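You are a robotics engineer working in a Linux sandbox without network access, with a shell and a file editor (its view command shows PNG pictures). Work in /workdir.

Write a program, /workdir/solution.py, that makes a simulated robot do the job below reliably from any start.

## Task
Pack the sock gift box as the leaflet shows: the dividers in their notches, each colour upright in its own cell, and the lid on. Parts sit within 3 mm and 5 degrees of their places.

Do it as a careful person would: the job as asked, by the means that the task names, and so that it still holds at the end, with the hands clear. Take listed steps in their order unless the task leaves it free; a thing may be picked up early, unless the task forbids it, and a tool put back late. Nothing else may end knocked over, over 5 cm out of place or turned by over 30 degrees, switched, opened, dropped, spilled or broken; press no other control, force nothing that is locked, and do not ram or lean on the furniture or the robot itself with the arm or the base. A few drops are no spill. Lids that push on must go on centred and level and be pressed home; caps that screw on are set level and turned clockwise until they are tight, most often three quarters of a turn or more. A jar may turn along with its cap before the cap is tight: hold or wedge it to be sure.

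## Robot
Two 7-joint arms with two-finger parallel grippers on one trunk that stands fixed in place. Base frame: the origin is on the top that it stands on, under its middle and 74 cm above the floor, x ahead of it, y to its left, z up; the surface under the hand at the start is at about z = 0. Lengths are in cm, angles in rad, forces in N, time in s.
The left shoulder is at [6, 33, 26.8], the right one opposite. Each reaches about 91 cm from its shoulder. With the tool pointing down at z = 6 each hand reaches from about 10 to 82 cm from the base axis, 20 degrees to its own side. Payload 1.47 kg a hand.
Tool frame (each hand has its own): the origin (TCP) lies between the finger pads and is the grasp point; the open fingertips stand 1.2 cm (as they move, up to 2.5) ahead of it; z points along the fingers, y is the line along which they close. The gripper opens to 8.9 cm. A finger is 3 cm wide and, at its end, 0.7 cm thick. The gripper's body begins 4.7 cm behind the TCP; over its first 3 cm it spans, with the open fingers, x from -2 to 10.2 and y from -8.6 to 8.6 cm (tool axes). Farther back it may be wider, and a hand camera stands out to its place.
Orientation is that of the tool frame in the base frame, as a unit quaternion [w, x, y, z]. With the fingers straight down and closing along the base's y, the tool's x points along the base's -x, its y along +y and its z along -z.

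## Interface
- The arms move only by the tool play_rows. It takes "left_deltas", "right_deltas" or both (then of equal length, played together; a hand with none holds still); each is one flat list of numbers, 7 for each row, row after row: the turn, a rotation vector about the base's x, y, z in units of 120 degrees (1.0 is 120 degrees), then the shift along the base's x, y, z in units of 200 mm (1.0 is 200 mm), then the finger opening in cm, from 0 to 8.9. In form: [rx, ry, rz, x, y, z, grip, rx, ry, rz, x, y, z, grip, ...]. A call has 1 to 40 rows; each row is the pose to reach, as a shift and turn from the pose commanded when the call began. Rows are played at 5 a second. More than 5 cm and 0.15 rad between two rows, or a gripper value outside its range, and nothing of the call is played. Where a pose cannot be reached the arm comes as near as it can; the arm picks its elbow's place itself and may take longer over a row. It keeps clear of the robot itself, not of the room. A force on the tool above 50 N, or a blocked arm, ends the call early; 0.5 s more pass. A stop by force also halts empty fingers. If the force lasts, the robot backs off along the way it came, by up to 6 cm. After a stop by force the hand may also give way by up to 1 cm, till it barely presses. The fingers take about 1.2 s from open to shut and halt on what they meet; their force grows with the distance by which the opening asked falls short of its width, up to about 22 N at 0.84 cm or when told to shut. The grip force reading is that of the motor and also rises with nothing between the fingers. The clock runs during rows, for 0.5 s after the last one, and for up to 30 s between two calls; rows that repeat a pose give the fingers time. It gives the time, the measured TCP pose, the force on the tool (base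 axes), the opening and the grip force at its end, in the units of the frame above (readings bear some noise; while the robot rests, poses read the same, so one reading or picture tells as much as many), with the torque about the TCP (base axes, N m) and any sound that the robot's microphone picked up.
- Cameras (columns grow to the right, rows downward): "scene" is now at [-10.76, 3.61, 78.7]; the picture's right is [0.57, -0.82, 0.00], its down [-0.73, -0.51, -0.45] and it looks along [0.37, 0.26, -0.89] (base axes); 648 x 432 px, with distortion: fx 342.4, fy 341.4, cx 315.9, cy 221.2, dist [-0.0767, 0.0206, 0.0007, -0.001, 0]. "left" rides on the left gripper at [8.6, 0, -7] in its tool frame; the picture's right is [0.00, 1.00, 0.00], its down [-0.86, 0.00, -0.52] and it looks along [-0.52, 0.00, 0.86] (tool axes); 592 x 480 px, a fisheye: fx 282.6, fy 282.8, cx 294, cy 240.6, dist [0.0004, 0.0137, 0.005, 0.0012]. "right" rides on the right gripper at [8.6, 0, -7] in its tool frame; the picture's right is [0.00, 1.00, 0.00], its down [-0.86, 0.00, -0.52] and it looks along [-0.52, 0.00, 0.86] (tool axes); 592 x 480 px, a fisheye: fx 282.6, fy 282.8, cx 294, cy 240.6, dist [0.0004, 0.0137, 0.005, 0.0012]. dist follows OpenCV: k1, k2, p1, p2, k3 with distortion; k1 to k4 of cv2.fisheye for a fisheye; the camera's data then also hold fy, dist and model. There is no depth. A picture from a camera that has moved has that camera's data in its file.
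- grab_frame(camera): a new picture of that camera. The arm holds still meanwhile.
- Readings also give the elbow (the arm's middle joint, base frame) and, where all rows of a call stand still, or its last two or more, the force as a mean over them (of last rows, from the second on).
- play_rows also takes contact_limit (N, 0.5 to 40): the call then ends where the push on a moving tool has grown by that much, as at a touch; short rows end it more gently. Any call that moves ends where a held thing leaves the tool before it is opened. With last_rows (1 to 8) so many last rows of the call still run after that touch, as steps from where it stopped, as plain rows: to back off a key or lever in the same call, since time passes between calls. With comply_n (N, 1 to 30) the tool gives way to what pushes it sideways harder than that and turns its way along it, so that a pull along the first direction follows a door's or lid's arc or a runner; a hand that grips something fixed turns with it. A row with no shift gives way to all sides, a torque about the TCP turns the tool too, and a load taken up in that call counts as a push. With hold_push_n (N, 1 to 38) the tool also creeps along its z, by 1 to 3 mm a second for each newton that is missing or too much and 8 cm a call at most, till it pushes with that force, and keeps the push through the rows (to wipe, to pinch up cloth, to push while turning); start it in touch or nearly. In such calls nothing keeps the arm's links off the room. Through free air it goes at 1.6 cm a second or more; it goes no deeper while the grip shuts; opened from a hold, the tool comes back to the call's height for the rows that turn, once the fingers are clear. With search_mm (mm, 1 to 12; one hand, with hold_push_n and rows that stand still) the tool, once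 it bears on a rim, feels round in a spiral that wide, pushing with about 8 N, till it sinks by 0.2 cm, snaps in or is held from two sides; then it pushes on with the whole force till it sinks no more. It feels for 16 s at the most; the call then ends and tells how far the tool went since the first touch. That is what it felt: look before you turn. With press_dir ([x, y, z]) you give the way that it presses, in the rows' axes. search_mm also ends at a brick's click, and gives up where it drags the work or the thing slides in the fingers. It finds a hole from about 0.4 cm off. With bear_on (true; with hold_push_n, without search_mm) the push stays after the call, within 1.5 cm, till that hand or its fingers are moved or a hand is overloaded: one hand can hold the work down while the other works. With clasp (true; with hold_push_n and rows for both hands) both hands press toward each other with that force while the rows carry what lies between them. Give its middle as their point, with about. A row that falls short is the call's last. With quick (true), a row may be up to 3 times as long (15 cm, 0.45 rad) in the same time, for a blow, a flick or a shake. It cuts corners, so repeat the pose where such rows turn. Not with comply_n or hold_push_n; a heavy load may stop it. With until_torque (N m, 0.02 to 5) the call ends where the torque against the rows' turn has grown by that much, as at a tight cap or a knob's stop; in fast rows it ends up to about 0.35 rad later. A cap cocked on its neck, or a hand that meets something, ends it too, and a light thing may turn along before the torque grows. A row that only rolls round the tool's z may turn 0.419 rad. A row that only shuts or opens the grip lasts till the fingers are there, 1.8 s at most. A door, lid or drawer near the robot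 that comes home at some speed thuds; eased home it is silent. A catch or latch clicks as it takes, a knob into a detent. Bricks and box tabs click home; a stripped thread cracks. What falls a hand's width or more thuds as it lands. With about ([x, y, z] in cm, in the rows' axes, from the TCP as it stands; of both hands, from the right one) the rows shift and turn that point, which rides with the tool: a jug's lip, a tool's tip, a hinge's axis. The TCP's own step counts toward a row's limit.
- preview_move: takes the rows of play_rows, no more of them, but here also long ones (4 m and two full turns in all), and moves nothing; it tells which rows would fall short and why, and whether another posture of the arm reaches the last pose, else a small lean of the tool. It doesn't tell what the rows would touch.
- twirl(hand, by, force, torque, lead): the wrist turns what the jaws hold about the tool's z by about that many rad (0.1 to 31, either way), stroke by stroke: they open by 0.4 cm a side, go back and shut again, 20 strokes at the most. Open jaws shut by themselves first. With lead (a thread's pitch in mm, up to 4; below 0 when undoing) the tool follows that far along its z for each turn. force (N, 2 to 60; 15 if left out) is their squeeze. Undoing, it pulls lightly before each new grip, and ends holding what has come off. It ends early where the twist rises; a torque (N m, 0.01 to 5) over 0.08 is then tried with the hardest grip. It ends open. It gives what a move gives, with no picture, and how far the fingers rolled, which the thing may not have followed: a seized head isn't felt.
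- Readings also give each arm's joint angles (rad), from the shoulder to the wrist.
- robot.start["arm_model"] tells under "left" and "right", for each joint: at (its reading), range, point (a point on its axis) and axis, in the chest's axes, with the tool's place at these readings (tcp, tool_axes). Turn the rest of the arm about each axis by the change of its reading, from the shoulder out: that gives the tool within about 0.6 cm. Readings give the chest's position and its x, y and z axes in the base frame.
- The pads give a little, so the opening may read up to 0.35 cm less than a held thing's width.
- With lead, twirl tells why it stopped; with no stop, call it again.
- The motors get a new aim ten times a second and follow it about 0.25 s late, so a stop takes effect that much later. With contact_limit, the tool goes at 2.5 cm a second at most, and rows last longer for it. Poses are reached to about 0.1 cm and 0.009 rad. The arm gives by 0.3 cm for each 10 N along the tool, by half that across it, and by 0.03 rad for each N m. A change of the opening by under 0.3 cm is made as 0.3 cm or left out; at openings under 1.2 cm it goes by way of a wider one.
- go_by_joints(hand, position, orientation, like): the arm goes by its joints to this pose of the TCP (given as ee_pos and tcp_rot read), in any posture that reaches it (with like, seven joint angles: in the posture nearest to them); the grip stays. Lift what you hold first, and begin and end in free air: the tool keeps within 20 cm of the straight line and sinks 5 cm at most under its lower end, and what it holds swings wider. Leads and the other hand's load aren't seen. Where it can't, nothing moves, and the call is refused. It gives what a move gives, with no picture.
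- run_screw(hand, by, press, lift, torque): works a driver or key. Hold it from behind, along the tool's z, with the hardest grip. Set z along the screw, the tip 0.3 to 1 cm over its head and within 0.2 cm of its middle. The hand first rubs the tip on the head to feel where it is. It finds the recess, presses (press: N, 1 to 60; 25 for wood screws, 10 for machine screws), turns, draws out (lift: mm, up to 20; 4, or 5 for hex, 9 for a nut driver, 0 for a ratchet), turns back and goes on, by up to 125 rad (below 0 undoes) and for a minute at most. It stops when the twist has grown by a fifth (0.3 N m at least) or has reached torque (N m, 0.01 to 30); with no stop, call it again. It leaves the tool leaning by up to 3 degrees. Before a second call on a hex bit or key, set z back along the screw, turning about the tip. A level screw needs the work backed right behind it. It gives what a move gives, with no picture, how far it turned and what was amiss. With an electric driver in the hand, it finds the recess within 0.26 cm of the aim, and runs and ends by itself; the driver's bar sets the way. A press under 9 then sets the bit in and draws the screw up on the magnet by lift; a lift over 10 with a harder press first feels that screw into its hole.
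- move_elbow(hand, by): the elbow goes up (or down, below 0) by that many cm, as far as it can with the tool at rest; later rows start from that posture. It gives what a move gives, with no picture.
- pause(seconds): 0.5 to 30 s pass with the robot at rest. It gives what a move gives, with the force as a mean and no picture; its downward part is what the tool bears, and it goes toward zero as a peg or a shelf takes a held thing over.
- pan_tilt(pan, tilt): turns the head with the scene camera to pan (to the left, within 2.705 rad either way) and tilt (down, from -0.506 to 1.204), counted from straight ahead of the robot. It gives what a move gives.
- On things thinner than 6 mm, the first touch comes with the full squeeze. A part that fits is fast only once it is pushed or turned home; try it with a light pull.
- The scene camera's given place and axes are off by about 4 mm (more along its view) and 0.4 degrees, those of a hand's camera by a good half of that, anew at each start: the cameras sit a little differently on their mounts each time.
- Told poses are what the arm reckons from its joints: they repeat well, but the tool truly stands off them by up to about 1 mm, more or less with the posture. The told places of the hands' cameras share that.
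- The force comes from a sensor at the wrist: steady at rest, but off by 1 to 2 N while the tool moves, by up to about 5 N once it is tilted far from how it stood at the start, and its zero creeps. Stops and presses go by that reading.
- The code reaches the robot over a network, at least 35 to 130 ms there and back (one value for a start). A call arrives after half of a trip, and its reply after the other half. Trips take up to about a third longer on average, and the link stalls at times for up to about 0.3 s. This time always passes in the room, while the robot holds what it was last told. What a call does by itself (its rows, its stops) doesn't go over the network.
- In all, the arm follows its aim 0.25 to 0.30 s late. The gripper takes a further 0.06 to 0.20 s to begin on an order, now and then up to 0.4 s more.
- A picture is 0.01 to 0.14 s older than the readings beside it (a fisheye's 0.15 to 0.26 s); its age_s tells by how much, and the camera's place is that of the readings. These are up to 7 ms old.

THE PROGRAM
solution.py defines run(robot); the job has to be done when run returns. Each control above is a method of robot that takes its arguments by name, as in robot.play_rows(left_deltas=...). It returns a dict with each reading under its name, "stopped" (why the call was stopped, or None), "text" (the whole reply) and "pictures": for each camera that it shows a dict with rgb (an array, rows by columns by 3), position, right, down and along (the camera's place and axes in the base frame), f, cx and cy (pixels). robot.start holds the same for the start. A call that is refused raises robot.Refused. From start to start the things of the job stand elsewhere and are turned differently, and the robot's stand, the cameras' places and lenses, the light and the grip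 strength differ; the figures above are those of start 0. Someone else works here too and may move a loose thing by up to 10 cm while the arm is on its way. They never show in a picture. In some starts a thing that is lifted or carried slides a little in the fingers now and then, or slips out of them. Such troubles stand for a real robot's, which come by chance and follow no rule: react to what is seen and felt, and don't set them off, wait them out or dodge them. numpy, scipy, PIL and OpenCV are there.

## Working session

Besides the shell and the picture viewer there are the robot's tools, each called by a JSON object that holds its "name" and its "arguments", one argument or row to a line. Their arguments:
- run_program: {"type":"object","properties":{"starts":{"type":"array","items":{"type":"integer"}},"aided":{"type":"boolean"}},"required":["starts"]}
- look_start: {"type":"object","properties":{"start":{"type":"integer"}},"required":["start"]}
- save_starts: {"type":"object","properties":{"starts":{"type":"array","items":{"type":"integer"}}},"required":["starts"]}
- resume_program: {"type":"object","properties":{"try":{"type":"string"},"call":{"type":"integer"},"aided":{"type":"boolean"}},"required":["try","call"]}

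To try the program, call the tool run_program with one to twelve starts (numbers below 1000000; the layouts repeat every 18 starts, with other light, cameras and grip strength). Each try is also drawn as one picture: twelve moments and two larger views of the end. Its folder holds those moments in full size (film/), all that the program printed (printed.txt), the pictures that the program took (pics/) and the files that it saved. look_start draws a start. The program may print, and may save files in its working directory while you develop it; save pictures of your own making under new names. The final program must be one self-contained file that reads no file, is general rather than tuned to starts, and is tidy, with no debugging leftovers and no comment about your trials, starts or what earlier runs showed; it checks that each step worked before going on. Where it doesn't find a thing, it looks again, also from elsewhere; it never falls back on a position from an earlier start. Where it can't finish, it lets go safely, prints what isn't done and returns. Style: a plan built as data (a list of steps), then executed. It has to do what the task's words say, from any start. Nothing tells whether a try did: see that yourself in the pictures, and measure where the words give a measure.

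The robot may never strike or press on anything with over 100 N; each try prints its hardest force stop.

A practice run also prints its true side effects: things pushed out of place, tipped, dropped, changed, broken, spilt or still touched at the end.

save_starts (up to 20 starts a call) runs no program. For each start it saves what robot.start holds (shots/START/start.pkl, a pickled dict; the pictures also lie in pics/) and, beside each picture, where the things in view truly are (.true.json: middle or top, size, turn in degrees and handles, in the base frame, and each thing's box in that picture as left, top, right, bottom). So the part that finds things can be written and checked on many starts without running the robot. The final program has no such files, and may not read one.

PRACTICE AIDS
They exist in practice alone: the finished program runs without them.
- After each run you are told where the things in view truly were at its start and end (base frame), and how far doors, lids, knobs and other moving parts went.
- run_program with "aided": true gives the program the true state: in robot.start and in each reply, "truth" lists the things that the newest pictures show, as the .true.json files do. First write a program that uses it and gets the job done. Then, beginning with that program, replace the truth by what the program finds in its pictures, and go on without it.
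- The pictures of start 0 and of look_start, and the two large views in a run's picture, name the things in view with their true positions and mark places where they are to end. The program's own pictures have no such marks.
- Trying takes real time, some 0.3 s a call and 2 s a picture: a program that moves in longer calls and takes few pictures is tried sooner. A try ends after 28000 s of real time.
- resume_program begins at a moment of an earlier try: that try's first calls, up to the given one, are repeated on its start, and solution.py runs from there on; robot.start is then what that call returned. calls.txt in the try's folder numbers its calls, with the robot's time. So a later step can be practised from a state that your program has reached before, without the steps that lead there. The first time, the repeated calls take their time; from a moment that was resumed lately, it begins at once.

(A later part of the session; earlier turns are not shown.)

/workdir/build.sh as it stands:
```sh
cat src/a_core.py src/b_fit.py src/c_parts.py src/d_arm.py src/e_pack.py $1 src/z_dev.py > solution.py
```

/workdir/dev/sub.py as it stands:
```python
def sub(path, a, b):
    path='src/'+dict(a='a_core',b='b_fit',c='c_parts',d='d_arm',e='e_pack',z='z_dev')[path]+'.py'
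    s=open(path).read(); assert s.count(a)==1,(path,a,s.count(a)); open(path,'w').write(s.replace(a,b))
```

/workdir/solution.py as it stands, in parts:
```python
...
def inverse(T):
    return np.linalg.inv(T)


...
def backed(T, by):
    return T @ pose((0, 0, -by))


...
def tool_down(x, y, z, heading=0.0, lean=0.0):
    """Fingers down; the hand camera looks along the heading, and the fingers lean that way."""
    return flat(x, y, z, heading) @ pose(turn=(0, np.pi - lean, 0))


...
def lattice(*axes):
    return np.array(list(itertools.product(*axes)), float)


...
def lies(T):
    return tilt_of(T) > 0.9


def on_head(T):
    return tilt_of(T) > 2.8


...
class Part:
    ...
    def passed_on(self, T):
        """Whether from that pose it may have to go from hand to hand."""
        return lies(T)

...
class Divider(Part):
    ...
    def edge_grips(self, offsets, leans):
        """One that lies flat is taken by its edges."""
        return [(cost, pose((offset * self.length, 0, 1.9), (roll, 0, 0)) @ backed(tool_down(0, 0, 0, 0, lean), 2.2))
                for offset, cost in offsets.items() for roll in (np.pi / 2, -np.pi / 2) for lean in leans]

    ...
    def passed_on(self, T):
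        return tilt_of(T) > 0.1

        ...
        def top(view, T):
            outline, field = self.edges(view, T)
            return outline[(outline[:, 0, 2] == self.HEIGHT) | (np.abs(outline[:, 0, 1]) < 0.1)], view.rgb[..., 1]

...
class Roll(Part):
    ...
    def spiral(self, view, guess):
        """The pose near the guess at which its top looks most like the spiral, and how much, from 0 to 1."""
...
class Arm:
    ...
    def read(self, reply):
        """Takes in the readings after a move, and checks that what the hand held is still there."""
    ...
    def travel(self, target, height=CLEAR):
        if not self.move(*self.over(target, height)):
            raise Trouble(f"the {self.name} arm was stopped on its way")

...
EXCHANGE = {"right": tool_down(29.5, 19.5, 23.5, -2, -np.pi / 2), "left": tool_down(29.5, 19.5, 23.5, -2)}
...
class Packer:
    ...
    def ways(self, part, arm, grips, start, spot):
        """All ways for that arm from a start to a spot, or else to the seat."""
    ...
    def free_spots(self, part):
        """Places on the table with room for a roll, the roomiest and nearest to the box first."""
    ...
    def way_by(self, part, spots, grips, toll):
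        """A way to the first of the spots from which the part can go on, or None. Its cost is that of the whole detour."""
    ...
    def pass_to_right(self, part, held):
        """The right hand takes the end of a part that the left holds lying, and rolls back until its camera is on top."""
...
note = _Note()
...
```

```bash
cd /workdir && sed -n 278,420p src/e_pack.py
```

```text
            return strain
        body, fingers = place(tool, HAND_BODY), place(tool, np.vstack(finger_pieces(opening)))
        gap, room = clearance(fingers, solids).min(), clearance(body, solids).min()
        if min(gap, room) < 0:
            return np.inf
        room = min(room, clearance(body, self.fixtures).min() - 1.5)
        backdrop = on_map(self.backdrop, np.vstack([body, fingers])).min()
        failures = sum(apart(tool, T)[0] < 3 for T in self.failed_poses if turned_alike(tool, T))
        return strain + 3 * max(0, 0.8 - gap) + 0.3 * max(0, 3 - room) + max(0, 4 - backdrop) ** 2 / 4 + 3 * failures

    def goal(self, part, way):
        return (self.box.pose @ part.seat if way.spot is None else way.spot) @ way.turn

    def opening_for(self, part, start):
        if isinstance(part, Divider) and lies(start):
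            return part.HEIGHT + 1.2
        return part.release if self.box.holds(start) and (on_head(start) or not part.fallen(start)) else part.opening

    def ways(self, part, arm, grips, start, spot):
        """All ways for that arm from a start to a spot, or else to the seat."""
        solids, goal = self.solids(part), self.box.pose @ part.seat if spot is None else spot

        def holds(T, grip, opening, entry=()):
            for turn in part.turns:
                tool = T @ turn @ grip
                cost = max(self.cost(arm, each, opening, solids) for each in [tool] + [T @ turn @ step @ grip for step in entry])
                if cost < np.inf:
                    yield cost + 2 * (np.pi - tilt_of(tool)), arm.polar(tool)[3], turn

        for cost, grip in grips:
            picks = holds(start, grip, self.opening_for(part, start))
            puts = holds(goal, grip, part.release, part.entry(grip)[1:3] if spot is None else ())
            for (cost_1, twist_1, turn_1), (cost_2, twist_2, turn_2) in itertools.product(picks, puts):
                yield Way(cost + cost_1 + cost_2 + 0.1 * abs(twist_1 - twist_2), arm, turn_1 @ grip, turn_2 @ turn_1.T,
                          spot, self.put_in if spot is None else self.relay)

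    def best_way(self, part, start, spot=None, grips=None):
        """The easiest way that the robot itself reckons it can go, or None. Ways like one that it cannot go come later."""
        ways = []
        for arm in self.arms_for(part):
            upright = part.grips if spot is None else part.relay_grips
            ways += self.ways(part, arm, grips or (part.lying_grips.get(arm.name, ()) if lies(start) else upright), start, spot)
        for _ in range(30):
            if not ways:
                break
            best = min(ways, key=lambda way: way.cost)
            arm, goal = best.arm, self.goal(part, best)
            pick, put = start @ best.grip, goal @ best.grip
            entry = [goal @ T @ best.grip for T in part.entry(best.grip)] if spot is None else []
            takes = arm.reaches(*arm.over(pick, CLEAR))
            if takes and arm.reaches(*arm.over(pick, CLEAR), raised(pick, 8), raised(put, 8), *entry, put):
                note(part.name, arm.name, "cost %.1f" % best.cost, "relay" if spot is not None else "", "after %d" % _ if _ else "")
                return best
            for way in [way for way in ways if way.arm is arm]:
                this, failed = (way.turn @ way.grip, best.turn @ best.grip) if takes else (way.grip, best.grip)
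                way.cost += 3 * turned_alike(this, failed)
                if np.abs(this - failed).max() < 1e-6:
                    ways.remove(way)
        return None

    def free_spots(self, part):
        """Places on the table with room for a roll, the roomiest and nearest to the box first."""
        places = level_grid(1, 1, (27, 18), (16, 34)).reshape(-1, 3)
        room = clearance(places, self.others(part) + self.rack + [self.box.solid()])
        merit = np.minimum(room, 6) - 0.05 * np.linalg.norm(places - (self.box.pose @ flat(20, 0))[:3, 3], axis=1)
        for _ in range(10):
            best = np.where(room > 4, merit, -np.inf).argmax()
            if room[best] > 4:
                yield flat(*places[best, :2])
            room[np.linalg.norm(places - places[best], axis=1) < 5] = 0

    def room_round(self, part, points):
        """How much room a fallen part would have with its core at these points."""
        backdrop = on_map(self.backdrop, points.reshape(-1, 3)).reshape(points.shape[:-1])
        return np.minimum(clearance(points, self.others(part) + self.rack + self.box.walls()), backdrop) - part.shape[2]

    def free_ground(self, part):
        """A fallen divider's pose, shifted to where it has room to drop flat on the table within easy reach."""
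        core = place(backed(part.pose, -part.HEIGHT / 2), part.core)
        shifts = level_grid(0, 1, (26, 30), (18, 44)).reshape(-1, 3) - [*core.mean(0)[:2], core[:, 2].min() - 1.2]
        ground = (core + shifts[:, None]) * [1, 1, 0] + Z
        room = np.minimum(self.room_round(part, ground), clearance(ground, [self.box.solid()])).min(1)
        stretch = np.abs(np.linalg.norm(ground.mean(1)[:, :2] - self.left.base, axis=1) - np.mean(self.left.reach))
        return pose(shifts[(np.minimum(room, 6) - 0.15 * stretch).argmax()]) @ part.pose

    def way_from(self, part, start):
        """A way to the seat. Failing that, what has fallen over is lifted to be stood up."""
        way = None if part.fallen(start) else self.best_way(part, start)
        if way is None and part.passed_on(start):
            way = self.best_way(part, start, raised(start, 8))
            if way is not None:
                way.finish = self.stand_up
        return way

    def way_by(self, part, spots, grips, toll):
        """A way to the first of the spots from which the part can go on, or None. Its cost is that of the whole detour."""
        for spot in spots:
            onward = self.way_from(part, spot)
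            relay = onward and self.best_way(part, part.pose, spot, grips)
            if relay:
                relay.cost += onward.cost + toll
                return relay
        return None

    def detours(self, part):
        """A roll is stood on a free spot, or laid there so that the left hand can take it either way round.
        One that stands on its head is set down so far aslant that it lies down. A fallen divider is laid where it has room."""
        if isinstance(part, Roll) and not lies(part.pose):
            yield self.way_by(part, self.free_spots(part), part.relay_grips, 1)
        if isinstance(part, Roll) and part.fallen(part.pose):
            tilt, grips = np.pi / 2, part.aside_grips
            if on_head(part.pose):
                tilt, grips = 2.1, [(cost, part.OVER @ grip) for cost, grip in part.relay_grips]
            spots = (part.lying(spot[:2, 3], self.left.polar(spot)[1] + self.left.twist + np.pi / 2, tilt) for spot in self.free_spots(part))
            yield self.way_by(part, spots, grips, 5)
        if isinstance(part, Divider) and part.passed_on(part.pose):
            yield self.best_way(part, part.pose, self.free_ground(part), [(cost + 2, grip) for cost, grip in part.any_grips(part.pose)])

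    def choose(self, part):
        """The way from where the part is, unless that is awkward and a detour is easier."""
        self.make_way()
        way = self.way_from(part, part.pose)
        ways = [way, *self.detours(part)] if way is None or way.cost > 5 else [way]
        if len(ways) > 1: note("  LAY", [way and (round(float(way.cost), 1), way.finish.__name__) for way in ways])
        return min(filter(None, ways), key=lambda way: way.cost, default=None)

    # Moving a part

    def drag_clear(self, part):
        """Slides a fallen part with the shut fingertips away from what leaves the fingers no room round it.
        Tells whether that could be done."""
        middle, solids = backed(part.pose, -part.shape[3] / 2), self.others(part) + self.rack + self.box.walls()
        shifts = level_grid(0, 1, (0, 0), (12, 12)).reshape(-1, 3)
        swept = place(middle, part.core) + np.linspace(0, 1, 13)[:, None, None, None] * shifts[:, None]
        room = np.minimum(self.room_round(part, swept), 4)
        merit = room[-1].mean(1) - 0.05 * np.linalg.norm(shifts, axis=1) - 9 * (room.min((0, 2)) < min(room[0].min() - 0.1, 0.5))
        shift = pose(shifts[merit.argmax()])
        tips = [tool_down(*middle[:3, 3] + (part.shape[2] + fingertip(0) + 0.3) * Z, yaw_of(middle) + turn) for turn in (0, np.pi)]
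        options = [(max(self.cost(arm, raised(T, 2), 0, solids) for T in (tool, shift @ tool)), arm, tool) for arm in self.arms for tool in tips]
        cost, arm, tool = min(options, key=lambda option: option[0])
        note("  DRAG", shift[:2, 3], arm.name, cost)
        if cost == np.inf or np.linalg.norm(shift[:3, 3]) < 1.5:
            return False
```

```bash
cd /workdir && cat src/d_arm.py; diff src/c_parts.py src_v10/c_parts.py; diff src/d_arm.py src_v10/d_arm.py
```

```text
# ------------------------------------------------------------------ the arms


class Trouble(Exception):
    """Something did not go as planned; the step looks afresh and tries again."""


class Arm:
    """One arm. It moves in polar coordinates round its own base, so that the wrist never has to wind past its stop.

    `reach` is the range of the wrist's distance from the base, `twist` the middle of the range of the hand's
    heading, counted from the direction in which the arm points. It rests at the polar place `rest`, in the posture `rest_joints`."""

    def __init__(self, robot, name, reach, twist, rest, rest_joints):
        self.robot, self.name, self.reach, self.twist = robot, name, reach, twist
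        self.base = np.add(robot.start["arm_model"][name]["point"][0], robot.start["chest position"])[:2]
        self.rest = self.from_polar([*rest, twist, 0, 0])
        self.eye = Eye()
        self.tool, self.holding, self.held_width = None, None, 0
        self.read(robot.start)
        self.aim, self.opening, self.rest_joints = self.tool, WIDE, rest_joints

    def read(self, reply):
        """Takes in the readings after a move, and checks that what the hand held is still there."""
        w, x, y, z = reply[self.name + "_tcp_rot"]
        before, self.tool = self.tool, pose(reply[self.name + "_ee_pos"], Rotation.from_quat([x, y, z, w]).as_rotvec())
        self.width, self.joints = reply[self.name + "_grip_width"], reply[self.name + "_joint angles"]
        just_lost = self.holding and "left the tool" in (reply["stopped"] or "")
        if just_lost or self.holding and self.width < self.held_width / 2:
            lost, self.holding, self.aim = self.holding, None, self.tool
            lost.lose(self.tool if just_lost else before)
            note("SLIP", lost.name, self.name, self.tool[:3, 3])
            raise Trouble(f"the {lost.name} slipped from the fingers")

    def polar(self, tool):
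        """Distance, direction, height, heading from that direction, and lean about two axes."""
        dx, dy = tool[:2, 3] - self.base
        direction = np.arctan2(dy, dx)
        turn = tool @ inverse(tool_down(0, 0, 0))
        heading = np.arctan2(turn[1, 0] - turn[0, 1], turn[0, 0] + turn[1, 1])
        lean = turn_of(flat(0, 0, 0, -heading) @ turn)[:2]
        return np.array([np.hypot(dx, dy), direction, tool[2, 3], self.twist + wrap(heading - direction - self.twist), *lean])

    def from_polar(self, p):
        x, y = self.base + p[0] * np.array([np.cos(p[1]), np.sin(p[1])])
        return flat(x, y, p[2], p[1] + p[3]) @ pose(turn=(p[4], p[5], 0)) @ tool_down(0, 0, 0)

    def above(self, point, height, twist):
        """The pose over a point, or as near to it as the arm reaches with ease."""
        distance, direction = self.polar(tool_down(*point))[:2]
        distance = np.clip(distance, self.reach[0] + 7, self.reach[1] - 7)
        return self.from_polar([distance, direction, height, self.twist + twist, 0, 0])

    def strain(self, tool):
        """How awkward a pose is for the arm: 0 if easy, infinite if out of reach. Far to its right, the shoulder nears its stop."""
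        distance = np.linalg.norm(place(tool, -WRIST * Z)[:2] - self.base)
        spare = min(distance - self.reach[0], self.reach[1] - distance)
        wound = abs(self.polar(tool)[3] - self.twist)
        if spare < 0 or wound > 2.9:
            return np.inf
        return max(0, 1 - spare / 3) + max(0, wound - 2.2) + max(0, self.base[1] - tool[1, 3] - 27) / 2

    def path(self, targets, step, turn):
        """Poses from the present aim through the targets, at most `step` cm and `turn` rad apart."""
        poses, a = [], self.polar(self.aim)
        for b in map(self.polar, targets):
            d = b - a
            length = np.linalg.norm([d[0], d[1] * max(a[0], b[0]), d[2]])
            angle = np.hypot(d[1] + d[3], np.hypot(d[4], d[5])) + abs(d[1] + d[3]) * np.hypot(d[4], d[5]) / 4
            count = int(np.ceil(max(length / step, angle / turn, 1)))
            poses += [self.from_polar(a + d * k / count) for k in range(1, count + 1)]
            a = b
        return poses

    def rows(self, poses):
        values = [[*turn_of(T @ inverse(self.aim)) / np.radians(120), *(T[:3, 3] - self.aim[:3, 3]) / 20, self.opening]
                  for T in poses]
        return {self.name + "_deltas": np.ravel(values).tolist()}

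    def reaches(self, *targets):
        """Whether the robot itself reckons that it can pass through these poses."""
        reply = self.robot.preview_move(**self.rows(self.path(targets, 25, 0.9)))
        return "fall short" not in reply["text"]

    def move(self, *targets, step=3.5, touch=None):
        """Moves through the targets and comes to rest; with `touch` (N) only until it meets something.
        Tells whether it arrived."""
        poses = self.path(targets, step, 0.12)
        poses += poses[-1:] * 2
        while poses:
            count = 40 if all(apart(T, self.aim)[1] < 2.8 for T in poses[:40]) else 23
            batch, poses = poses[:count], poses[count:]
            reply = self.robot.play_rows(**self.rows(batch), **({"contact_limit": touch} if touch else {}))
            self.read(reply)
            if reply["stopped"] or any("out of reach" in key for key in reply):
                row = min(batch, key=lambda T: apart(T, self.tool)[0])
                on_line = touch and apart(row, self.tool)[0] < 0.5
                self.aim = raised(row, self.tool[2, 3] - row[2, 3]) if on_line else self.tool
                return False
            self.aim = batch[-1]
        if len(targets) > 1:
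            self.aim = between(self.aim, self.tool, 0.25 if apart(self.aim, self.tool)[0] < 0.22 else 0.8)
        return True

    def over(self, target, height):
        """The way to a pose: up to that height, across, and down."""
        return [raised(T, max(0, height - T[2, 3])) for T in (self.aim, target)] + [target]

    def travel(self, target, height=CLEAR):
        if not self.move(*self.over(target, height)):
            raise Trouble(f"the {self.name} arm was stopped on its way")

    def feel_way(self, *targets):
        if not self.move(*targets, step=0.5, touch=5):
            raise Trouble(f"the {self.name} hand met something")

    def wipe(self, target, push):
        """Moves to the target while it pushes down with that force (N)."""
        self.read(self.robot.play_rows(**self.rows(self.path([self.aim] * 5 + [target] * 2, 0.5, 0.12)), hold_push_n=push))
        self.aim = self.tool

    def set_opening(self, opening):
        self.opening, self.holding = opening, None
        self.move(self.aim)

    def grip(self, part, width):
        self.set_opening(0)
        found = self.width
        if abs(found - width) > max(0.2, 0.08 * width):
            self.let_go(found + 1.5)
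            raise Trouble(f"the grip on the {part.name} was {found} cm wide")
        self.holding, self.held_width = part, found

    def let_go(self, opening):
        """Eases the grip first, since a light thing can follow one finger through the first stroke."""
        self.set_opening(min(self.width + 0.4, WIDE))
        self.set_opening(min(opening, WIDE))

    def rise(self, height):
        if self.aim[2, 3] < height:
            self.move(raised(self.aim, height - self.aim[2, 3]), step=1.5)

    def take_posture(self, target, joints):
        x, y, z, w = Rotation.from_matrix(target[:3, :3]).as_quat().tolist()
        self.read(self.robot.go_by_joints(hand=self.name, position=target[:3, 3].tolist(), orientation=[w, x, y, z], like=joints))
        self.aim = target if apart(target, self.tool)[0] < 0.3 else self.tool

    def rests(self):
        return apart(self.aim, self.rest)[0] < 1

    def go_to_rest(self):
        """Out of the way, by its joints if the hand is level or cannot go straight. The elbow drifts as the arm works,
        so it also takes its first posture again."""
        if not self.rests() and (tilt_of(self.aim) < 2 or not self.move(*self.over(self.rest, CLEAR))):
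            self.rise(33)
        if np.abs(np.subtract(self.joints, self.rest_joints)).max() > 0.3:
            self.take_posture(self.rest, self.rest_joints)

    def look(self):
        picture = self.robot.grab_frame(camera=self.name)["pictures"][self.name]
        return View(picture, self.eye, [place(self.tool, piece) for piece in finger_pieces(self.width)])
57,60d56
< def on_head(T):
<     return tilt_of(T) > 2.8
< 
< 
133c129
<     and each hand's `lying_grips`, are (cost, tool pose in its own frame); with `end_grip` the right hand takes it over."""
---
>     and the left hand's `lying_grips`, are (cost, tool pose in its own frame); with `end_grip` the right hand takes it over."""
135c131
<     turns, lying_grips, relay_grips, carry, contrast, tolerance = HALF_TURNS, {}, (), 7.4, 0.5, 0.22
---
>     turns, lying_grips, relay_grips, carry, contrast, tolerance = HALF_TURNS, (), (), 7.4, 0.5, 0.22
250c246
<         self.lying_grips = {"left": self.edge_grips({0: 0, -0.36: 1, -0.18: 2}, (0, 0.3, 0.6))}
---
>         self.lying_grips = self.edge_grips({0: 0, -0.36: 1, -0.18: 2}, (0, 0.3, 0.6))
378c374
<     lying_grips = {"left": [(0, tool_down(-0.7, 0, 2, 0, np.pi / 2))], "right": [(0, tool_down(0.7, 0, 2, 0, -np.pi / 2))]}
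---
>     lying_grips = [(0, tool_down(-0.7, 0, 2, 0, np.pi / 2))]
382d377
<     OVER = pose((0, 0, HEIGHT), (0, np.pi, 0))
397,399d391
<     def passed_on(self, T):
<         return lies(T) and not on_head(T)
< 
403,405c395,396
<     def lying(self, middle, heading, tilt=np.pi / 2):
<         height = self.RADIUS * np.sin(tilt) + self.HEIGHT / 2 * abs(np.cos(tilt))
<         return flat(*middle, height, heading) @ backed(pose(turn=(0, tilt, 0)), self.HEIGHT / 2)
---
>     def lying(self, middle, heading):
>         return flat(*middle, self.RADIUS, heading) @ backed(pose(turn=(0, np.pi / 2, 0)), self.HEIGHT / 2)
428,429c419
<         """Its pose from that of its middle, with its y level. If it stands and shows no spiral, it stands on its head.
<         If it lies, its underside is taken to be the end `near` which that was last known to be."""
---
>         """Its pose from that of its middle, with its y level."""
433,445c423
<         if tilt_of(found) < 0.2 and all(self.spiral(view, found)[1] < 0.45 for view in views):
<             return found @ self.OVER
<         if middle[2, 3] > 2.8 or tilt_of(found) < 1.2:
<             return found
<         turned = self.near is not None and (self.near - middle[:3, 3]) @ axis > 0
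<         return self.lying(middle[:2, 3], heading + np.pi * turned)
< 
<     def spiral(self, view, guess):
<         """The pose near the guess at which its top looks most like the spiral, and how much, from 0 to 1."""
<         def match(poses):
<             seen = view.at(view.relief, place_all(poses, self.TOP))
<             seen -= seen.mean(1, keepdims=True)
<             return np.abs(seen @ self.SPIRAL) / np.sqrt(len(self.SPIRAL) / 2 * (seen ** 2 + 1e-5).sum(1))
---
>         return self.lying(middle[:2, 3], heading) if middle[2, 3] < 2.8 and tilt_of(found) > 1.2 else found
447c425,428
<         return sweep(match, guess, guess, (2.4, 2.4, 0, 0, 0, 0), (0.12, 0.12, 1, 1, 1, 1))
---
>     def spiral_match(self, view, poses):
>         seen = view.at(view.relief, place_all(poses, self.TOP))
>         seen -= seen.mean(1, keepdims=True)
>         return np.abs(seen @ self.SPIRAL) / np.sqrt(len(self.SPIRAL) / 2 * (seen ** 2 + 1e-5).sum(1))
451c432,433
<         found, score = self.spiral(view, guess)
---
>         found, score = sweep(lambda poses: self.spiral_match(view, poses), guess, guess,
>                              (2.4, 2.4, 0, 0, 0, 0), (0.12, 0.12, 1, 1, 1, 1))
470,472c452,454
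<             away, facing = sorted((guess, guess @ self.OVER), key=lambda T: T[:3, 2] @ (view.position() - T[:3, 3]))
<             note("    end %.2f" % self.spiral(view, facing)[1])
<             return facing if self.spiral(view, facing)[1] > 0.39 else away
---
>             away, facing = sorted((guess, guess @ pose((0, 0, self.HEIGHT), (0, np.pi, 0))),
>                                   key=lambda T: T[:3, 2] @ (view.position() - T[:3, 3]))
>             return away if self.refine(view, facing) is None else facing
57c57
<         """How awkward a pose is for the arm: 0 if easy, infinite if out of reach. Far to its right, the shoulder nears its stop."""
---
>         """How awkward a pose is for the arm: 0 if easy, infinite if out of reach."""
63c63
<         return max(0, 1 - spare / 3) + max(0, wound - 2.2) + max(0, self.base[1] - tool[1, 3] - 27) / 2
---
>         return max(0, 1 - spare / 3) + max(0, wound - 2.2)
```

```bash
cd /workdir && diff src_v10/e_pack.py src/e_pack.py; cat dev/mk.sh dev/mkd.sh; cat src/z_dev.py; cat dev/story.sh dev/n2.sh
```

```text
172c172
<                     arm.travel(tool, height)
---
>                     arm.move(*arm.over(tool, height))
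294c294
<         return part.release if self.box.holds(start) and not part.fallen(start) else part.opening
---
>         return part.release if self.box.holds(start) and (on_head(start) or not part.fallen(start)) else part.opening
319,320c319
<             lying = part.lying_grips if arm is self.left else ()
<             ways += self.ways(part, arm, grips or (lying if lies(start) else upright), start, spot)
---
>             ways += self.ways(part, arm, grips or (part.lying_grips.get(arm.name, ()) if lies(start) else upright), start, spot)
342c341
<         room = clearance(places, self.others(part) + [self.box.solid()])
---
>         room = clearance(places, self.others(part) + self.rack + [self.box.solid()])
385c384
<         A fallen divider is laid where it has room."""
---
>         One that stands on its head is set down so far aslant that it lies down. A fallen divider is laid where it has room."""
389,390c388,392
<             spots = (part.lying(spot[:2, 3], self.left.polar(spot)[1] + self.left.twist + np.pi / 2) for spot in self.free_spots(part))
<             yield self.way_by(part, spots, part.aside_grips, 3)
---
>             tilt, grips = np.pi / 2, part.aside_grips
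>             if on_head(part.pose):
>                 tilt, grips = 2.1, [(cost, part.OVER @ grip) for cost, grip in part.relay_grips]
>             spots = (part.lying(spot[:2, 3], self.left.polar(spot)[1] + self.left.twist + np.pi / 2, tilt) for spot in self.free_spots(part))
>             yield self.way_by(part, spots, grips, 5)
419d420
<         part.lose(middle)
421c422,426
<         arm.travel(raised(tool, CLEAR - tool[2, 3]))
---
>         if not arm.move(*arm.over(raised(tool, CLEAR - tool[2, 3]), CLEAR)):
>             self.make_way()
>             return False
>         part.lose(middle)
>         self.failed_poses.append(tool)
422a428
>         self.failed_poses.pop()
570,571c576,577
<         """Passes a part that the left hand took lying to the right one, which carries a roll on upright and hands a divider back."""
<         taker = self.right if isinstance(part, Roll) else self.left
---
>         """Passes a part that was taken lying to the other hand, which carries a roll on upright and hands a divider back."""
>         taker = self.right if isinstance(part, Roll) and way.arm is self.left else self.left
574,575c580,584
<         self.pass_to_right(part, way.held)
<         start = self.right.aim @ inverse(part.end_grip)
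---
>         if way.arm is self.left:
>             self.pass_to_right(part, way.held)
>         else:
>             self.right.travel(EXCHANGE["right"])
>         start = self.right.aim @ (inverse(part.end_grip) if way.arm is self.left else way.held)
590,591c599,600
<     def pack(self, part):
<         """Moves the part until it is seen to sit in its seat."""
---
>     def pack(self, part, may_wait=False):
>         """Moves the part until it is seen to sit in its seat. One that may wait is left for now if it is hemmed in on the table."""
595c604,605
<                     return self.box.contents.append(part)
---
>                     self.box.contents.append(part)
>                     return
599,600c609,610
<                 cramped = way is not None and way.cost > 2.5 and lies(part.pose) and tries < 2
<                 if (cramped or way is None and part.passed_on(part.pose)) and self.drag_clear(part):
---
>                 cramped = way is None or isinstance(part, Divider) and way.cost > 2.5 and lies(part.pose) and tries < 2
>                 if cramped and part.passed_on(part.pose) and self.drag_clear(part):
601a612,614
>                 if way is None and may_wait and not self.box.holds(part.pose):
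>                     note("WAIT", part.name)
>                     return
610c623
<         """Looks once more at all rolls before the lid goes on, and packs again what has been disturbed."""
---
>         """Looks once more at all rolls before the lid goes on, and packs those that have waited or been disturbed."""
646c659
<         for _ in range(6):
---
>         for _ in range(8):
672,673c685,686
<             *((f"stand the {part.name} in its cell", packer.pack, part) for part in rolls),
<             ("check all rolls once more", packer.recheck),
---
>             *((f"stand the {part.name} in its cell", packer.pack, part, True) for part in rolls),
>             ("see that every roll stands in its cell", packer.recheck),
# build with emulated drops: sh dev/mk.sh "{4:(1,.5)}"
sh build.sh; cat dev/drop.py >> solution.py; echo "note.hook = _Dropper($1); note.limit = ${2:-1500}" >> solution.py
sh dev/mk.sh "$1" $2
cat >> solution.py <<'F'
_pack = Packer.pack
def _only_dividers(s, part, *a):
    if isinstance(part, Divider): return _pack(s, part)
Packer.pack = _only_dividers; Packer.recheck = lambda s: None
F
python -c "import ast;ast.parse(open('solution.py').read())"


# ---- development only
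import pickle as _pickle, time as _time
class _Note:
    r = None; lines = []; seeks = []; hook = None; limit = 900
    def __call__(s, *a):
        if s.r is not None: s.lines.append(' '.join([str(len(s.r._log) - 1)] + [str(x).replace('array', '').replace('np.float64', '') for x in a]))
    def eyes(s, p): _pickle.dump({c: (e.mount, e.table) for c, e in dict(left=p.left.eye, right=p.right.eye, scene=p.eye).items()}, open('eyes.pkl', 'wb'))
    def backdrop(s, p): cv2.imwrite('backdrop.png', np.uint8(np.clip(p.backdrop * 20 + 128, 0, 255))[::-1, ::-1])
    def preview(s, arm, a, b): s('  preview fails', arm.name, arm.polar(a), arm.polar(b), s.r._log[-1][2]['text'][22:150])
    def truth(s, part, P):
        c = place(P, [0, 0, dict(Divider=1.9, Roll=3.1, Lid=3.2)[type(part).__name__]])
        L = [t for l in s.r._log[-3:] if isinstance(l[2], dict) for t in l[2].get('truth', []) if part.name.replace(' roll', '') in t['name']]
        if not L: return ''
        t = min(L[::-1], key=lambda t: np.linalg.norm(c - t['centre']))
        return f"err {c - t['centre']} tilt {t['tilt']} vs {np.degrees(tilt_of(P)):.1f}"
    def in_hand(s, part, arm, P, G):
        D = inverse(arm.tool) @ P @ inverse(G); a = np.degrees(turn_of(D)[1])
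        s('  SLID' if abs(a) > 1.5 or abs(D[2, 3]) > .25 else '  in hand', D[:3, 3], '%.1f' % a, s.truth(part, P))
    def check(s, part, seat, P):
        s('  check', None if P is None else ((inverse(seat) @ P)[:3, 3], s.truth(part, P)))
    def seek(s, p, part, views, site):
        T = [(t['centre'], t['yaw'], t['tilt']) for t in s.r.truth if part.name.replace(' roll', '') in t['name'] and np.linalg.norm(np.subtract(t['centre'], site)[:2]) < 25 and t['centre'][2] != 2.3]
        P = part.pose
        s('  SEEK', part.name, site, None if P is None else (place(P, [0, 0, dict(Divider=1.9, Roll=3.1, Lid=3.2)[type(part).__name__]]), round(np.degrees(tilt_of(P)))), 'truth', T)
        s.seeks.append(dict(n=len(views), i=len(s.r._log) - 1, name=part.name, site=site, others=p.others(part), box=p.box.pose)); _pickle.dump(s.seeks, open('seeks.pkl', 'wb'))
note = _Note()
class _Logged:
    def __init__(s, robot):
        s._r, s.start, s.Refused, s._log = robot, robot.start, robot.Refused, []
        s.truth = {}
        if 'arm_model' not in s.start:
            s.start = dict(robot.pause(seconds=0.5), arm_model={h: dict(point=[[6, y, -26.8]]) for h, y in (('left', 33), ('right', -33))})
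        s._note('start', {}, s.start)
    def _note(s, name, kw, rep):
        s._log.append((name, kw, {k: ({c: {a: b for a, b in p.items() if a != 'rgb'} for c, p in v.items()} if k == 'pictures' else v) for k, v in rep.items()}))
        if rep.get('truth'): s.truth = rep['truth']
    def __getattr__(s, name):
        def call(**kw):
            if len(s._log) > note.limit: raise SystemError('too many calls')
            try:
                rep = (note.hook and note.hook(s._r, name, kw)) or getattr(s._r, name)(**kw)
            except s.Refused as e:
                s._log.append((name, kw, str(e))); raise
            s._note(name, kw, rep)
            return rep
        return call
_run = run
def run(robot):
    np.set_printoptions(precision=2, suppress=True, linewidth=200)
    note.r = r = _Logged(robot); note.lines = []; note.seeks = []
    try:
        _run(r)
    finally:
        _pickle.dump(r._log, open('log.pkl', 'wb')); open('notes.txt', 'w').write('\n'.join(note.lines) + '\n')
        print('cpu %.0f' % _time.process_time())
# sh dev/story.sh 044_start98 FROM LINES
echo "== $1"; grep -E "STOP|TROUBLE|FAILED|SEEK|DROP |DRAG|at grip|LAY|SLIP|WAIT$4" runs/$1/notes.txt | awk -v a=$2 '$1>=a' | sed "s/ roll//; s/truth/T/; s/  */ /g; s/SEEK [a-z ]* \[[^]]*\]/SEEK/; s/[][(),']//g; s/divider//; s/between the fingers as expected/at grip/; /slipped from/d; s/TROUBLE the/TR/" | uniq -f1 | awk '!($2=="SEEK"&&p=="SEEK"){print l} {l=$0;p=$2} END{print l}' | head -$3 | cut -c1-90
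# compact story of a run from call number $2 on, $3 lines
grep -E "STOP|TROUBLE|FAILED|SEEK|DROP |DRAG|at grip|LAY|WAIT|SLIP| cost " runs/$1/notes.txt | awk -v a=$2 '$1>=a' | sed 's/ roll//; s/truth/T/; s/  */ /g; s/SEEK [a-z]* \[[^]]*\]/SEEK/; s/[][(),]//g' | uniq -f1 | head -${3:-40} | cut -c1-110
```

```bash
cd /workdir && sh build.sh && diff <(sed '/development only/,$d' runs/044_start93/solution.py) <(sed '/development only/,$d' solution.py); ls runs | grep -E "^04[2-5]" | tr '\n' ' '; cat dev/drop.py
```

```text
548c548
<     and the left hand's `lying_grips`, are (cost, tool pose in its own frame); with `end_grip` the right hand takes it over."""
---
>     and each hand's `lying_grips`, are (cost, tool pose in its own frame); with `end_grip` the right hand takes it over."""
550c550
<     turns, lying_grips, relay_grips, carry, contrast, tolerance = HALF_TURNS, (), (), 7.4, 0.5, 0.22
---
>     turns, lying_grips, relay_grips, carry, contrast, tolerance = HALF_TURNS, {}, (), 7.4, 0.5, 0.22
665c665
<         self.lying_grips = self.edge_grips({0: 0, -0.36: 1, -0.18: 2}, (0, 0.3, 0.6))
---
>         self.lying_grips = {"left": self.edge_grips({0: 0, -0.36: 1, -0.18: 2}, (0, 0.3, 0.6))}
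793c793
<     lying_grips = [(0, tool_down(-0.7, 0, 2, 0, np.pi / 2))]
---
>     lying_grips = {"left": [(0, tool_down(-0.7, 0, 2, 0, np.pi / 2))], "right": [(0, tool_down(0.7, 0, 2, 0, -np.pi / 2))]}
796d795
<     righting_grips = [(0, backed(tool_down(0, 0, z, 0, -lean), 1.2)) for z, lean in lattice((3.3, 4.3), (0.95, 1.1, 1.25))]
844c843,844
<         """Its pose from that of its middle, with its y level. If it stands and shows no spiral, it stands on its head."""
---
>         """Its pose from that of its middle, with its y level. If it stands and shows no spiral, it stands on its head.
>         If it lies, its underside is taken to be the end `near` which that was last known to be."""
848c848
<         if tilt_of(found) < 0.2 and all(self.refine(view, found) is None for view in views):
---
>         if tilt_of(found) < 0.2 and all(self.spiral(view, found)[1] < 0.45 for view in views):
850c850,853
<         return self.lying(middle[:2, 3], heading) if middle[2, 3] < 2.8 and tilt_of(found) > 1.2 else found
---
>         if middle[2, 3] > 2.8 or tilt_of(found) < 1.2:
>             return found
>         turned = self.near is not None and (self.near - middle[:3, 3]) @ axis > 0
>         return self.lying(middle[:2, 3], heading + np.pi * turned)
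852,855c855,862
<     def spiral_match(self, view, poses):
<         seen = view.at(view.relief, place_all(poses, self.TOP))
<         seen -= seen.mean(1, keepdims=True)
<         return np.abs(seen @ self.SPIRAL) / np.sqrt(len(self.SPIRAL) / 2 * (seen ** 2 + 1e-5).sum(1))
---
>     def spiral(self, view, guess):
>         """The pose near the guess at which its top looks most like the spiral, and how much, from 0 to 1."""
>         def match(poses):
>             seen = view.at(view.relief, place_all(poses, self.TOP))
>             seen -= seen.mean(1, keepdims=True)
>             return np.abs(seen @ self.SPIRAL) / np.sqrt(len(self.SPIRAL) / 2 * (seen ** 2 + 1e-5).sum(1))
> 
>         return sweep(match, guess, guess, (2.4, 2.4, 0, 0, 0, 0), (0.12, 0.12, 1, 1, 1, 1))
859,860c866
<         found, score = sweep(lambda poses: self.spiral_match(view, poses), guess, guess,
<                              (2.4, 2.4, 0, 0, 0, 0), (0.12, 0.12, 1, 1, 1, 1))
---
>         found, score = self.spiral(view, guess)
880c886,887
<             return away if self.refine(view, facing) is None else facing
---
>             note("    end %.2f" % self.spiral(view, facing)[1])
>             return facing if self.spiral(view, facing)[1] > 0.39 else away
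1426,1427c1433
<             lying = part.lying_grips if arm is self.left else ()
<             ways += self.ways(part, arm, grips or (lying if lies(start) else upright), start, spot)
---
>             ways += self.ways(part, arm, grips or (part.lying_grips.get(arm.name, ()) if lies(start) else upright), start, spot)
1449c1455
<         room = clearance(places, self.others(part) + [self.box.solid()])
---
>         room = clearance(places, self.others(part) + self.rack + [self.box.solid()])
1493,1494c1499,1500
<         if isinstance(part, Roll) and not on_head(part.pose):
<             yield self.way_by(part, self.free_spots(part), part.righting_grips if lies(part.pose) else part.relay_grips, 1)
---
>         if isinstance(part, Roll) and not lies(part.pose):
>             yield self.way_by(part, self.free_spots(part), part.relay_grips, 1)
1567c1573
<         elif way.finish != self.relay or part.passed_on(stands) and not lies(way.spot):
---
>         elif way.finish != self.relay:
1684,1685c1690,1691
<         """Passes a part that the left hand took lying to the right one, which carries a roll on upright and hands a divider back."""
<         taker = self.right if isinstance(part, Roll) else self.left
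---
>         """Passes a part that was taken lying to the other hand, which carries a roll on upright and hands a divider back."""
>         taker = self.right if isinstance(part, Roll) and way.arm is self.left else self.left
1688,1689c1694,1698
<         self.pass_to_right(part, way.held)
<         start = self.right.aim @ inverse(part.end_grip)
---
>         if way.arm is self.left:
>             self.pass_to_right(part, way.held)
>         else:
>             self.right.travel(EXCHANGE["right"])
>         start = self.right.aim @ (inverse(part.end_grip) if way.arm is self.left else way.held)
042_start76 042_start82 042_start88 042_start89 042_start90 042_start91 042_start92 042_start93 043_start34 043_start93 043_start94 043_start95 043_start96 043_start97 043_start98 043_start99 044_start82 044_start90 044_start93 044_start97 044_start98 044_start99 045_start82 045_start93 045_start97 045_start98 045_start99 

# ---- development only: emulated drops
class _Dropper:
    """groups: list of (indices to choose from, how many, share of drops that come in the lift)"""
    def __init__(s, groups): s.groups, s.plan, s.n, s.last = groups, None, 0, None
    def __call__(s, r, name, kw):
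        if s.plan is None:
            g = np.random.default_rng(int(abs(r.start['left_ee_pos'][0] * 1000 + r.start['right_ee_pos'][1] * 77777)) + int(r.start['pictures']['scene']['rgb'].sum()))
            s.plan = {int(i): ((0, g.uniform(.65, 1)) if g.random() < p else (1, g.uniform(.05, .95))) for idx, n, p in s.groups for i in g.choice(idx, n, False)}
            note('DROPS', s.plan)
        if name != 'play_rows': return None
        p = note.packer
        for arm in p.arms:
            key = arm.name + '_deltas'
            if key in kw and arm.holding:
                i = p.parts.index(arm.holding)
                if s.last is not p.way: s.last, s.n = p.way, -1
                s.n += 1
                if i in s.plan and s.n >= s.plan[i][0]:
                    rows = np.reshape(kw[key], (-1, 7)).copy()
                    k = int(s.plan.pop(i)[1] * (len(rows) - 3))
                    rows = rows[:k + 3]; rows[k:, 6] = min(arm.width + 2.5, 8.9)
                    r.play_rows(**{key: rows.ravel().tolist()})
                    r.pause(seconds=1)
                    rep = r.play_rows(**{key: [0, 0, 0, 0, 0, 0, 0] * 2})
                    note('DROP', arm.holding.name, s.n, k, rep[arm.name + '_ee_pos'])
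                    return dict(rep, stopped='left the tool')
```

```bash
cd /workdir && sed -n 120,200p src/c_parts.py; echo ......; sed -n 365,490p src/c_parts.py
```

```text
    def see(self, view, covers=()):
        """Its pose in that view, even if it has been moved, or None."""
        found = None if self.pose is None else self.refine(view, self.pose, covers)
        return self.find(view, covers) if found is None else found


class Part:
    """Something to pack. `seat` is its place in the box, `pose` where it is, if that is known, else `near` may tell about where.

    Each kind gives its shape, its `width` between the fingers, the openings to take it and to `release` it,
    its heights over the seat to `carry` it and for the last look (`approach`), the `turns` that leave it the same,
    the `pushes` (N) that seat it and the `nudges` to try where it does not go in. Its `grips` for the way to its seat,
    and each hand's `lying_grips`, are (cost, tool pose in its own frame); with `end_grip` the right hand takes it over."""

    turns, lying_grips, relay_grips, carry, contrast, tolerance = HALF_TURNS, {}, (), 7.4, 0.5, 0.22

    def __init__(self, name, seat):
        self.name, self.seat, self.pose, self.near = name, seat, None, None

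    def lose(self, near):
        self.pose, self.near = None, near[:3, 3]

    def fallen(self, T):
        """Whether in that pose it has to be set up again before it can go to its seat."""
        return lies(T)

    def passed_on(self, T):
        """Whether from that pose it may have to go from hand to hand."""
        return lies(T)

    def covers(self, T):
        """The solids with which, in that pose, it hides the box."""
        return []

    def entry(self, grip, troubles=0):
        """The poses over its seat through which it goes in."""
        return [flat(0, 0, RIM + 0.4 - self.seat[2, 3])]

    def at_grip(self, view, guess):
        """Its pose between the open fingers, or None if it is not there."""
        return guess

    def seated(self, views, seat):
        """Its pose near its seat, or None."""
        return self.refine(views[0], seat)

    def confirmed(self, views, guesses):
        """Its pose near one of the guesses if two views agree on it, which shows that the height is right; else None."""
        for guess in guesses:
            found = [T for T in (self.refine(view, guess) for view in views) if T is not None]
            for A, B in itertools.combinations(found, 2):
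                if apart(A, B)[0] < 0.5:
                    return A
        return None

    def showing(self, view, others):
        """Where its colour shows: one image for the points `inside` and one for those `outside`."""
        return [view.like(self.colour)] * 2

    def facing(self, poses, eye):
        """The poses mirrored so that the eye lies on the positive side of each axis."""
        signs = np.sign(np.einsum("nij,ni->nj", poses[:, :3, :3], eye - poses[:, :3, 3]) + 1e-9)
        return poses * np.column_stack([signs, np.ones(len(poses))])[:, None]

    def contrast_in(self, view, images, poses):
        """How well a view bears out each pose of its middle: seen `facing`, one of the sets of points `inside`
        shows its colour and none of the sets `outside` does."""
        faced = self.facing(poses, view.position())
        return np.subtract(*(np.max([view.at(image, place_all(faced, points)).mean(1) for points in sets], 0)
                             for image, sets in zip(images, (self.inside, self.outside))))

    def intrusion(self, poses, others):
        """How badly each pose of its middle runs into other solids or the table."""
        core = place_all(poses, self.core)
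        return (clearance(core, others) < 0.1).mean(1) + np.maximum(0, -core[..., 2].min(1))

    def seek(self, views, site, free, others):
        """Its pose, however it may lie, from several views of a site, or None. It is where a map is `free` and `others` are not.
        It may be hidden in a `few` of the views."""
        fields = [[cv2.GaussianBlur(image, (0, 0), 0.8) for image in self.showing(view, others)] for view in views]
......

class Roll(Part):
    """A sock roll. It is told by its colour and measured by the spiral on its top."""

    RADIUS, HEIGHT = 2.4, 6.2
    TOP = np.array([p for p in level_grid(HEIGHT, 0.16, (0, 0), (2, 2)).reshape(-1, 3) if np.hypot(p[0], p[1]) < 1.75])
    SPIRAL = np.exp(1j * (2 * np.pi * np.hypot(TOP[:, 0], TOP[:, 1]) / 0.59 - np.arctan2(TOP[:, 1], TOP[:, 0])))
    shape, width, opening, release, approach, pushes = (0, 0, RADIUS, HEIGHT), 4.8, 7.2, 5.7, 7.0, (5,)
    nudges = [(0.3, 0), (-0.3, 0), (0, 0.3), (0, -0.3)]
    turns, contrast = [flat(0, 0, 0, angle) for angle in np.radians(np.arange(0, 360, 15))], 0.56
    grips = [(0, tool_down(0, 0, 6.5, 0, lean)) for lean in LEANS]
    relay_grips = [(cost, tool_down(-0.7 * np.sin(lean), 0, z, 0, lean))
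                   for z, cost in ((5, 0), (6.7, 1)) for lean in (0, 0.35, -0.35, 0.7, -0.7)]
    lying_grips = {"left": [(0, tool_down(-0.7, 0, 2, 0, np.pi / 2))], "right": [(0, tool_down(0.7, 0, 2, 0, -np.pi / 2))]}
    aside_grips = [(z - 3.1 + 2 * (back - 0.7), backed(tool_down(0, 0, z, 0, side * lean), back))
                   for z, back, lean, side in lattice((3.1, 4.4), (0.7, 1.5), (0.8, 1.2, np.pi / 2), (1, -1))]
    end_grip = tool_down(0, 0, 6.5)
    OVER = pose((0, 0, HEIGHT), (0, np.pi, 0))
    core = lattice([0], [0], (-2, 0, 2))
    END = np.vstack([arc(2, 3.1, 0, 309), arc(2, 3.1, 26, 335), arc(1.1, 3.1, 0, 309)])
    SIDE = np.vstack([arc(2.35, z, -62, 62) for z in (2.7, 2, 1.3, -1.4, -2.05, -2.7)])
    BAND = np.vstack([arc(2.5, z, -50, 50) for z in (-0.55, 0.45)])
    AROUND = np.vstack([arc(2.8, 3.3, 90, 270), arc(2.8, -3.3, -90, 90), lattice([0], (2.8, -2.8), (-2.5, -1.5, 1.5, 2.5))])
    inside = [np.vstack([END, SIDE])]

    def __init__(self, colour, seat):
        super().__init__(f"{colour} roll", seat)
        self.colour, self.top_relief = colour, None

    def fallen(self, T):
        return tilt_of(T) > 0.1 or T[2, 3] > 1

    def passed_on(self, T):
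        return lies(T) and not on_head(T)

    def covers(self, T):
        return [(T, self.shape)]

    def lying(self, middle, heading, tilt=np.pi / 2):
        height = self.RADIUS * np.sin(tilt) + self.HEIGHT / 2 * abs(np.cos(tilt))
        return flat(*middle, height, heading) @ backed(pose(turn=(0, tilt, 0)), self.HEIGHT / 2)

    def showing(self, view, others):
        """Where its cloth shows, which pales when seen aslant, and where paper does."""
        return np.maximum(view.like(self.colour), view.like(self.colour, 0.68)), view.like("paper")

    def contrast_in(self, view, images, poses):
        """Its end and its side count as much as they face the eye, and less is asked of them when they hardly do."""
        poses = self.facing(poses, view.position())
        x, y, z = np.einsum("nij,ni->jn", poses[:, :3, :3], view.position() - poses[:, :3, 3])
        poses = poses @ changed(np.eye(4), np.eye(4), np.outer(np.arctan2(y, x), [0, 0, 0, 0, 0, 1]))
        cloth, paper = (lambda points, image=image: view.at(image, place_all(poses, points)).mean(1) for image in images)
        end_on, side_on = np.sin(np.arctan2(np.maximum(z - 3.1, 0), np.hypot(x, y))), np.cos(np.arctan2(z, np.hypot(x, y)))
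        end, side = (cloth(points) - np.clip(0.7 * on - 0.25, 0, 0.35) for points, on in ((self.END, end_on), (self.SIDE, side_on)))
        band = 0.9 * (paper(self.BAND) - 0.3) - 0.8 * cloth(self.BAND)
        return 1.55 * end_on * end + side_on * (1.75 * side + band) - cloth(self.AROUND)

    def intrusion(self, poses, others):
        lowest = poses[:, 2, 3] - 3.1 * np.abs(poses[:, 2, 2]) - 2.2 * np.hypot(poses[:, 0, 2], poses[:, 1, 2])
        room = clearance(place_all(poses, 0.4 * self.core), others).min(1) - 2.2
        return -0.3 * (np.minimum(room, 0) + np.minimum(lowest, 0))

    def settled(self, views, middle):
        """Its pose from that of its middle, with its y level. If it stands and shows no spiral, it stands on its head.
        If it lies, its underside is taken to be the end `near` which that was last known to be."""
        axis = middle[:3, 2] * np.sign(middle[2, 2])
        heading = np.arctan2(axis[1], axis[0])
        found = flat(*middle[:3, 3], heading) @ backed(pose(turn=(0, np.arccos(min(axis[2], 1)), 0)), self.HEIGHT / 2)
        if tilt_of(found) < 0.2 and all(self.spiral(view, found)[1] < 0.45 for view in views):
            return found @ self.OVER
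        if middle[2, 3] > 2.8 or tilt_of(found) < 1.2:
            return found
        turned = self.near is not None and (self.near - middle[:3, 3]) @ axis > 0
        return self.lying(middle[:2, 3], heading + np.pi * turned)

    def spiral(self, view, guess):
        """The pose near the guess at which its top looks most like the spiral, and how much, from 0 to 1."""
        def match(poses):
            seen = view.at(view.relief, place_all(poses, self.TOP))
            seen -= seen.mean(1, keepdims=True)
            return np.abs(seen @ self.SPIRAL) / np.sqrt(len(self.SPIRAL) / 2 * (seen ** 2 + 1e-5).sum(1))

        return sweep(match, guess, guess, (2.4, 2.4, 0, 0, 0, 0), (0.12, 0.12, 1, 1, 1, 1))

    def refine(self, view, guess):
        """Its pose near the guess, at that height and tilt, or None."""
        found, score = self.spiral(view, guess)
        tone = np.median(view.at(view.tone, place(found, self.TOP)), 0)
        colour = nearest_colour(tone)
        note("    spiral", round(score, 2), colour, tone)
        return found if score > 0.5 and colour == self.colour else None

    def find(self, view, free):
        """Where its colour shows as a disc."""
        def pattern(u, v):
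            return [share(np.hypot(u, v) < 2.1) - share(np.abs(np.hypot(u, v) - 3.3) < 0.5)]

        guess, score = search([view.from_above(view.like(self.colour), self.HEIGHT, 0.25)], free, pattern, 4, 0.25, [0])
        if score < 0.3:
            return None
        return self.refine(view, guess) if view.on_hand else guess

    def at_grip(self, view, guess):
        """Of a lying one, the camera sees one end; the spiral tells whether that is its top."""
        if lies(guess):
            away, facing = sorted((guess, guess @ self.OVER), key=lambda T: T[:3, 2] @ (view.position() - T[:3, 3]))
            note("    end %.2f" % self.spiral(view, facing)[1])
            return facing if self.spiral(view, facing)[1] > 0.39 else away
        found = self.refine(view, guess)
        self.top_relief = None if found is None else view.at(view.relief, place(found, self.TOP))
        return found

    def in_hand(self, views, guess, tool):
        """Matches its top with the picture from before it was taken, and its side with where the paper band runs."""
        view, eye = views[0], place(inverse(guess), views[0].position())
        bearing = np.degrees(np.arctan2(eye[1], eye[0]))
        side = np.vstack([arc(self.RADIUS, 3.02 + z, bearing - 34, bearing + 34) for z in np.linspace(-1.6, 1.6, 27)])
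        paper = np.clip(0.5 + (0.85 - np.abs(side[:, 2] - 3.02)) / 0.3, 0, 1)

        def match(poses):
            return (likeness(view.at(view.relief, place_all(poses, self.TOP))[..., None], self.top_relief) +
                    likeness(detrend(view.at(view.tone, place_all(poses, side))[..., :2], axis=1), paper)) / 2

        sight = pose(place(guess, self.HEIGHT * Z))
        across = unit(np.cross(tool[:3, 1], sight[:3, 3] - view.position()))
        sight[:3, :3] = np.column_stack([across, tool[:3, 1], np.cross(across, tool[:3, 1])])
```

```bash
cd /workdir && cp -r src src_v11_mirror && grep -h "  end " runs/045_*/notes.txt | awk '{print $3}' | sort | tr '\n' ' '; python - <<'E'
exec(open('dev/sub.py').read())
sub('c',"and each hand's `lying_grips`","and the left hand's `lying_grips`")
sub('c',"HALF_TURNS, {}, (), 7.4","HALF_TURNS, (), (), 7.4")
sub('c','''{"left": self.edge_grips({0: 0, -0.36: 1, -0.18: 2}, (0, 0.3, 0.6))}''','''self.edge_grips({0: 0, -0.36: 1, -0.18: 2}, (0, 0.3, 0.6))''')
sub('c','''    lying_grips = {"left": [(0, tool_down(-0.7, 0, 2, 0, np.pi / 2))], "right": [(0, tool_down(0.7, 0, 2, 0, -np.pi / 2))]}
''','''    lying_grips = [(0, tool_down(-0.7, 0, 2, 0, np.pi / 2))]
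    righting_grips = [(0, backed(tool_down(0, 0, z, 0, -lean), 1.2)) for z, lean in lattice((3.3, 4.3), (0.95, 1.1, 1.25))]
''')
sub('c',"self.colour, self.top_relief = colour, None","self.colour, self.top_relief, self.end_score = colour, None, 1")
sub('c','''"""Of a lying one, the camera sees one end; the spiral tells whether that is its top."""''','''"""Of a lying one, the camera sees one end. That is its top if it shows the spiral, or more of it than the end seen before."""''')
sub('c','''            note("    end %.2f" % self.spiral(view, facing)[1])
            return facing if self.spiral(view, facing)[1] > 0.39 else away
''','''            before, self.end_score = self.end_score, self.spiral(view, facing)[1]
            note("    end %.2f" % self.end_score)
            return facing if self.end_score > min(0.39, before + 0.07) else away
''')
sub('e','''            ways += self.ways(part, arm, grips or (part.lying_grips.get(arm.name, ()) if lies(start) else upright), start, spot)
''','''            lying = part.lying_grips if arm is self.left else ()
            ways += self.ways(part, arm, grips or (lying if lies(start) else upright), start, spot)
''')
sub('e','''        if isinstance(part, Roll) and not lies(part.pose):
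            yield self.way_by(part, self.free_spots(part), part.relay_grips, 1)
''','''        if isinstance(part, Roll) and not on_head(part.pose):
            yield self.way_by(part, self.free_spots(part), part.righting_grips if lies(part.pose) else part.relay_grips, 1)
''')
sub('e',"        elif way.finish != self.relay:\n","        elif way.finish != self.relay or part.passed_on(stands) and not lies(way.spot):\n")
sub('e','''"""Passes a part that was taken lying to the other hand, which carries a roll on upright and hands a divider back."""
        taker = self.right if isinstance(part, Roll) and way.arm is self.left else self.left
''','''"""Passes a part that the left hand took lying to the right one, which carries a roll on upright and hands a divider back."""
        taker = self.right if isinstance(part, Roll) else self.left
''')
sub('e','''        if way.arm is self.left:
            self.pass_to_right(part, way.held)
        else:
            self.right.travel(EXCHANGE["right"])
        start = self.right.aim @ (inverse(part.end_grip) if way.arm is self.left else way.held)
''','''        self.pass_to_right(part, way.held)
        start = self.right.aim @ inverse(part.end_grip)
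''')
E
sh dev/mk.sh "[(range(4,12),4,.05)]" 1400; python -c "import ast;ast.parse(open('solution.py').read())"
```

```text
0.27 0.32 0.54 0.60 0.61 0.61 0.75 0.76 0.77 0.77 0.77 0.78 0.78 0.80 0.80 0.80 
```

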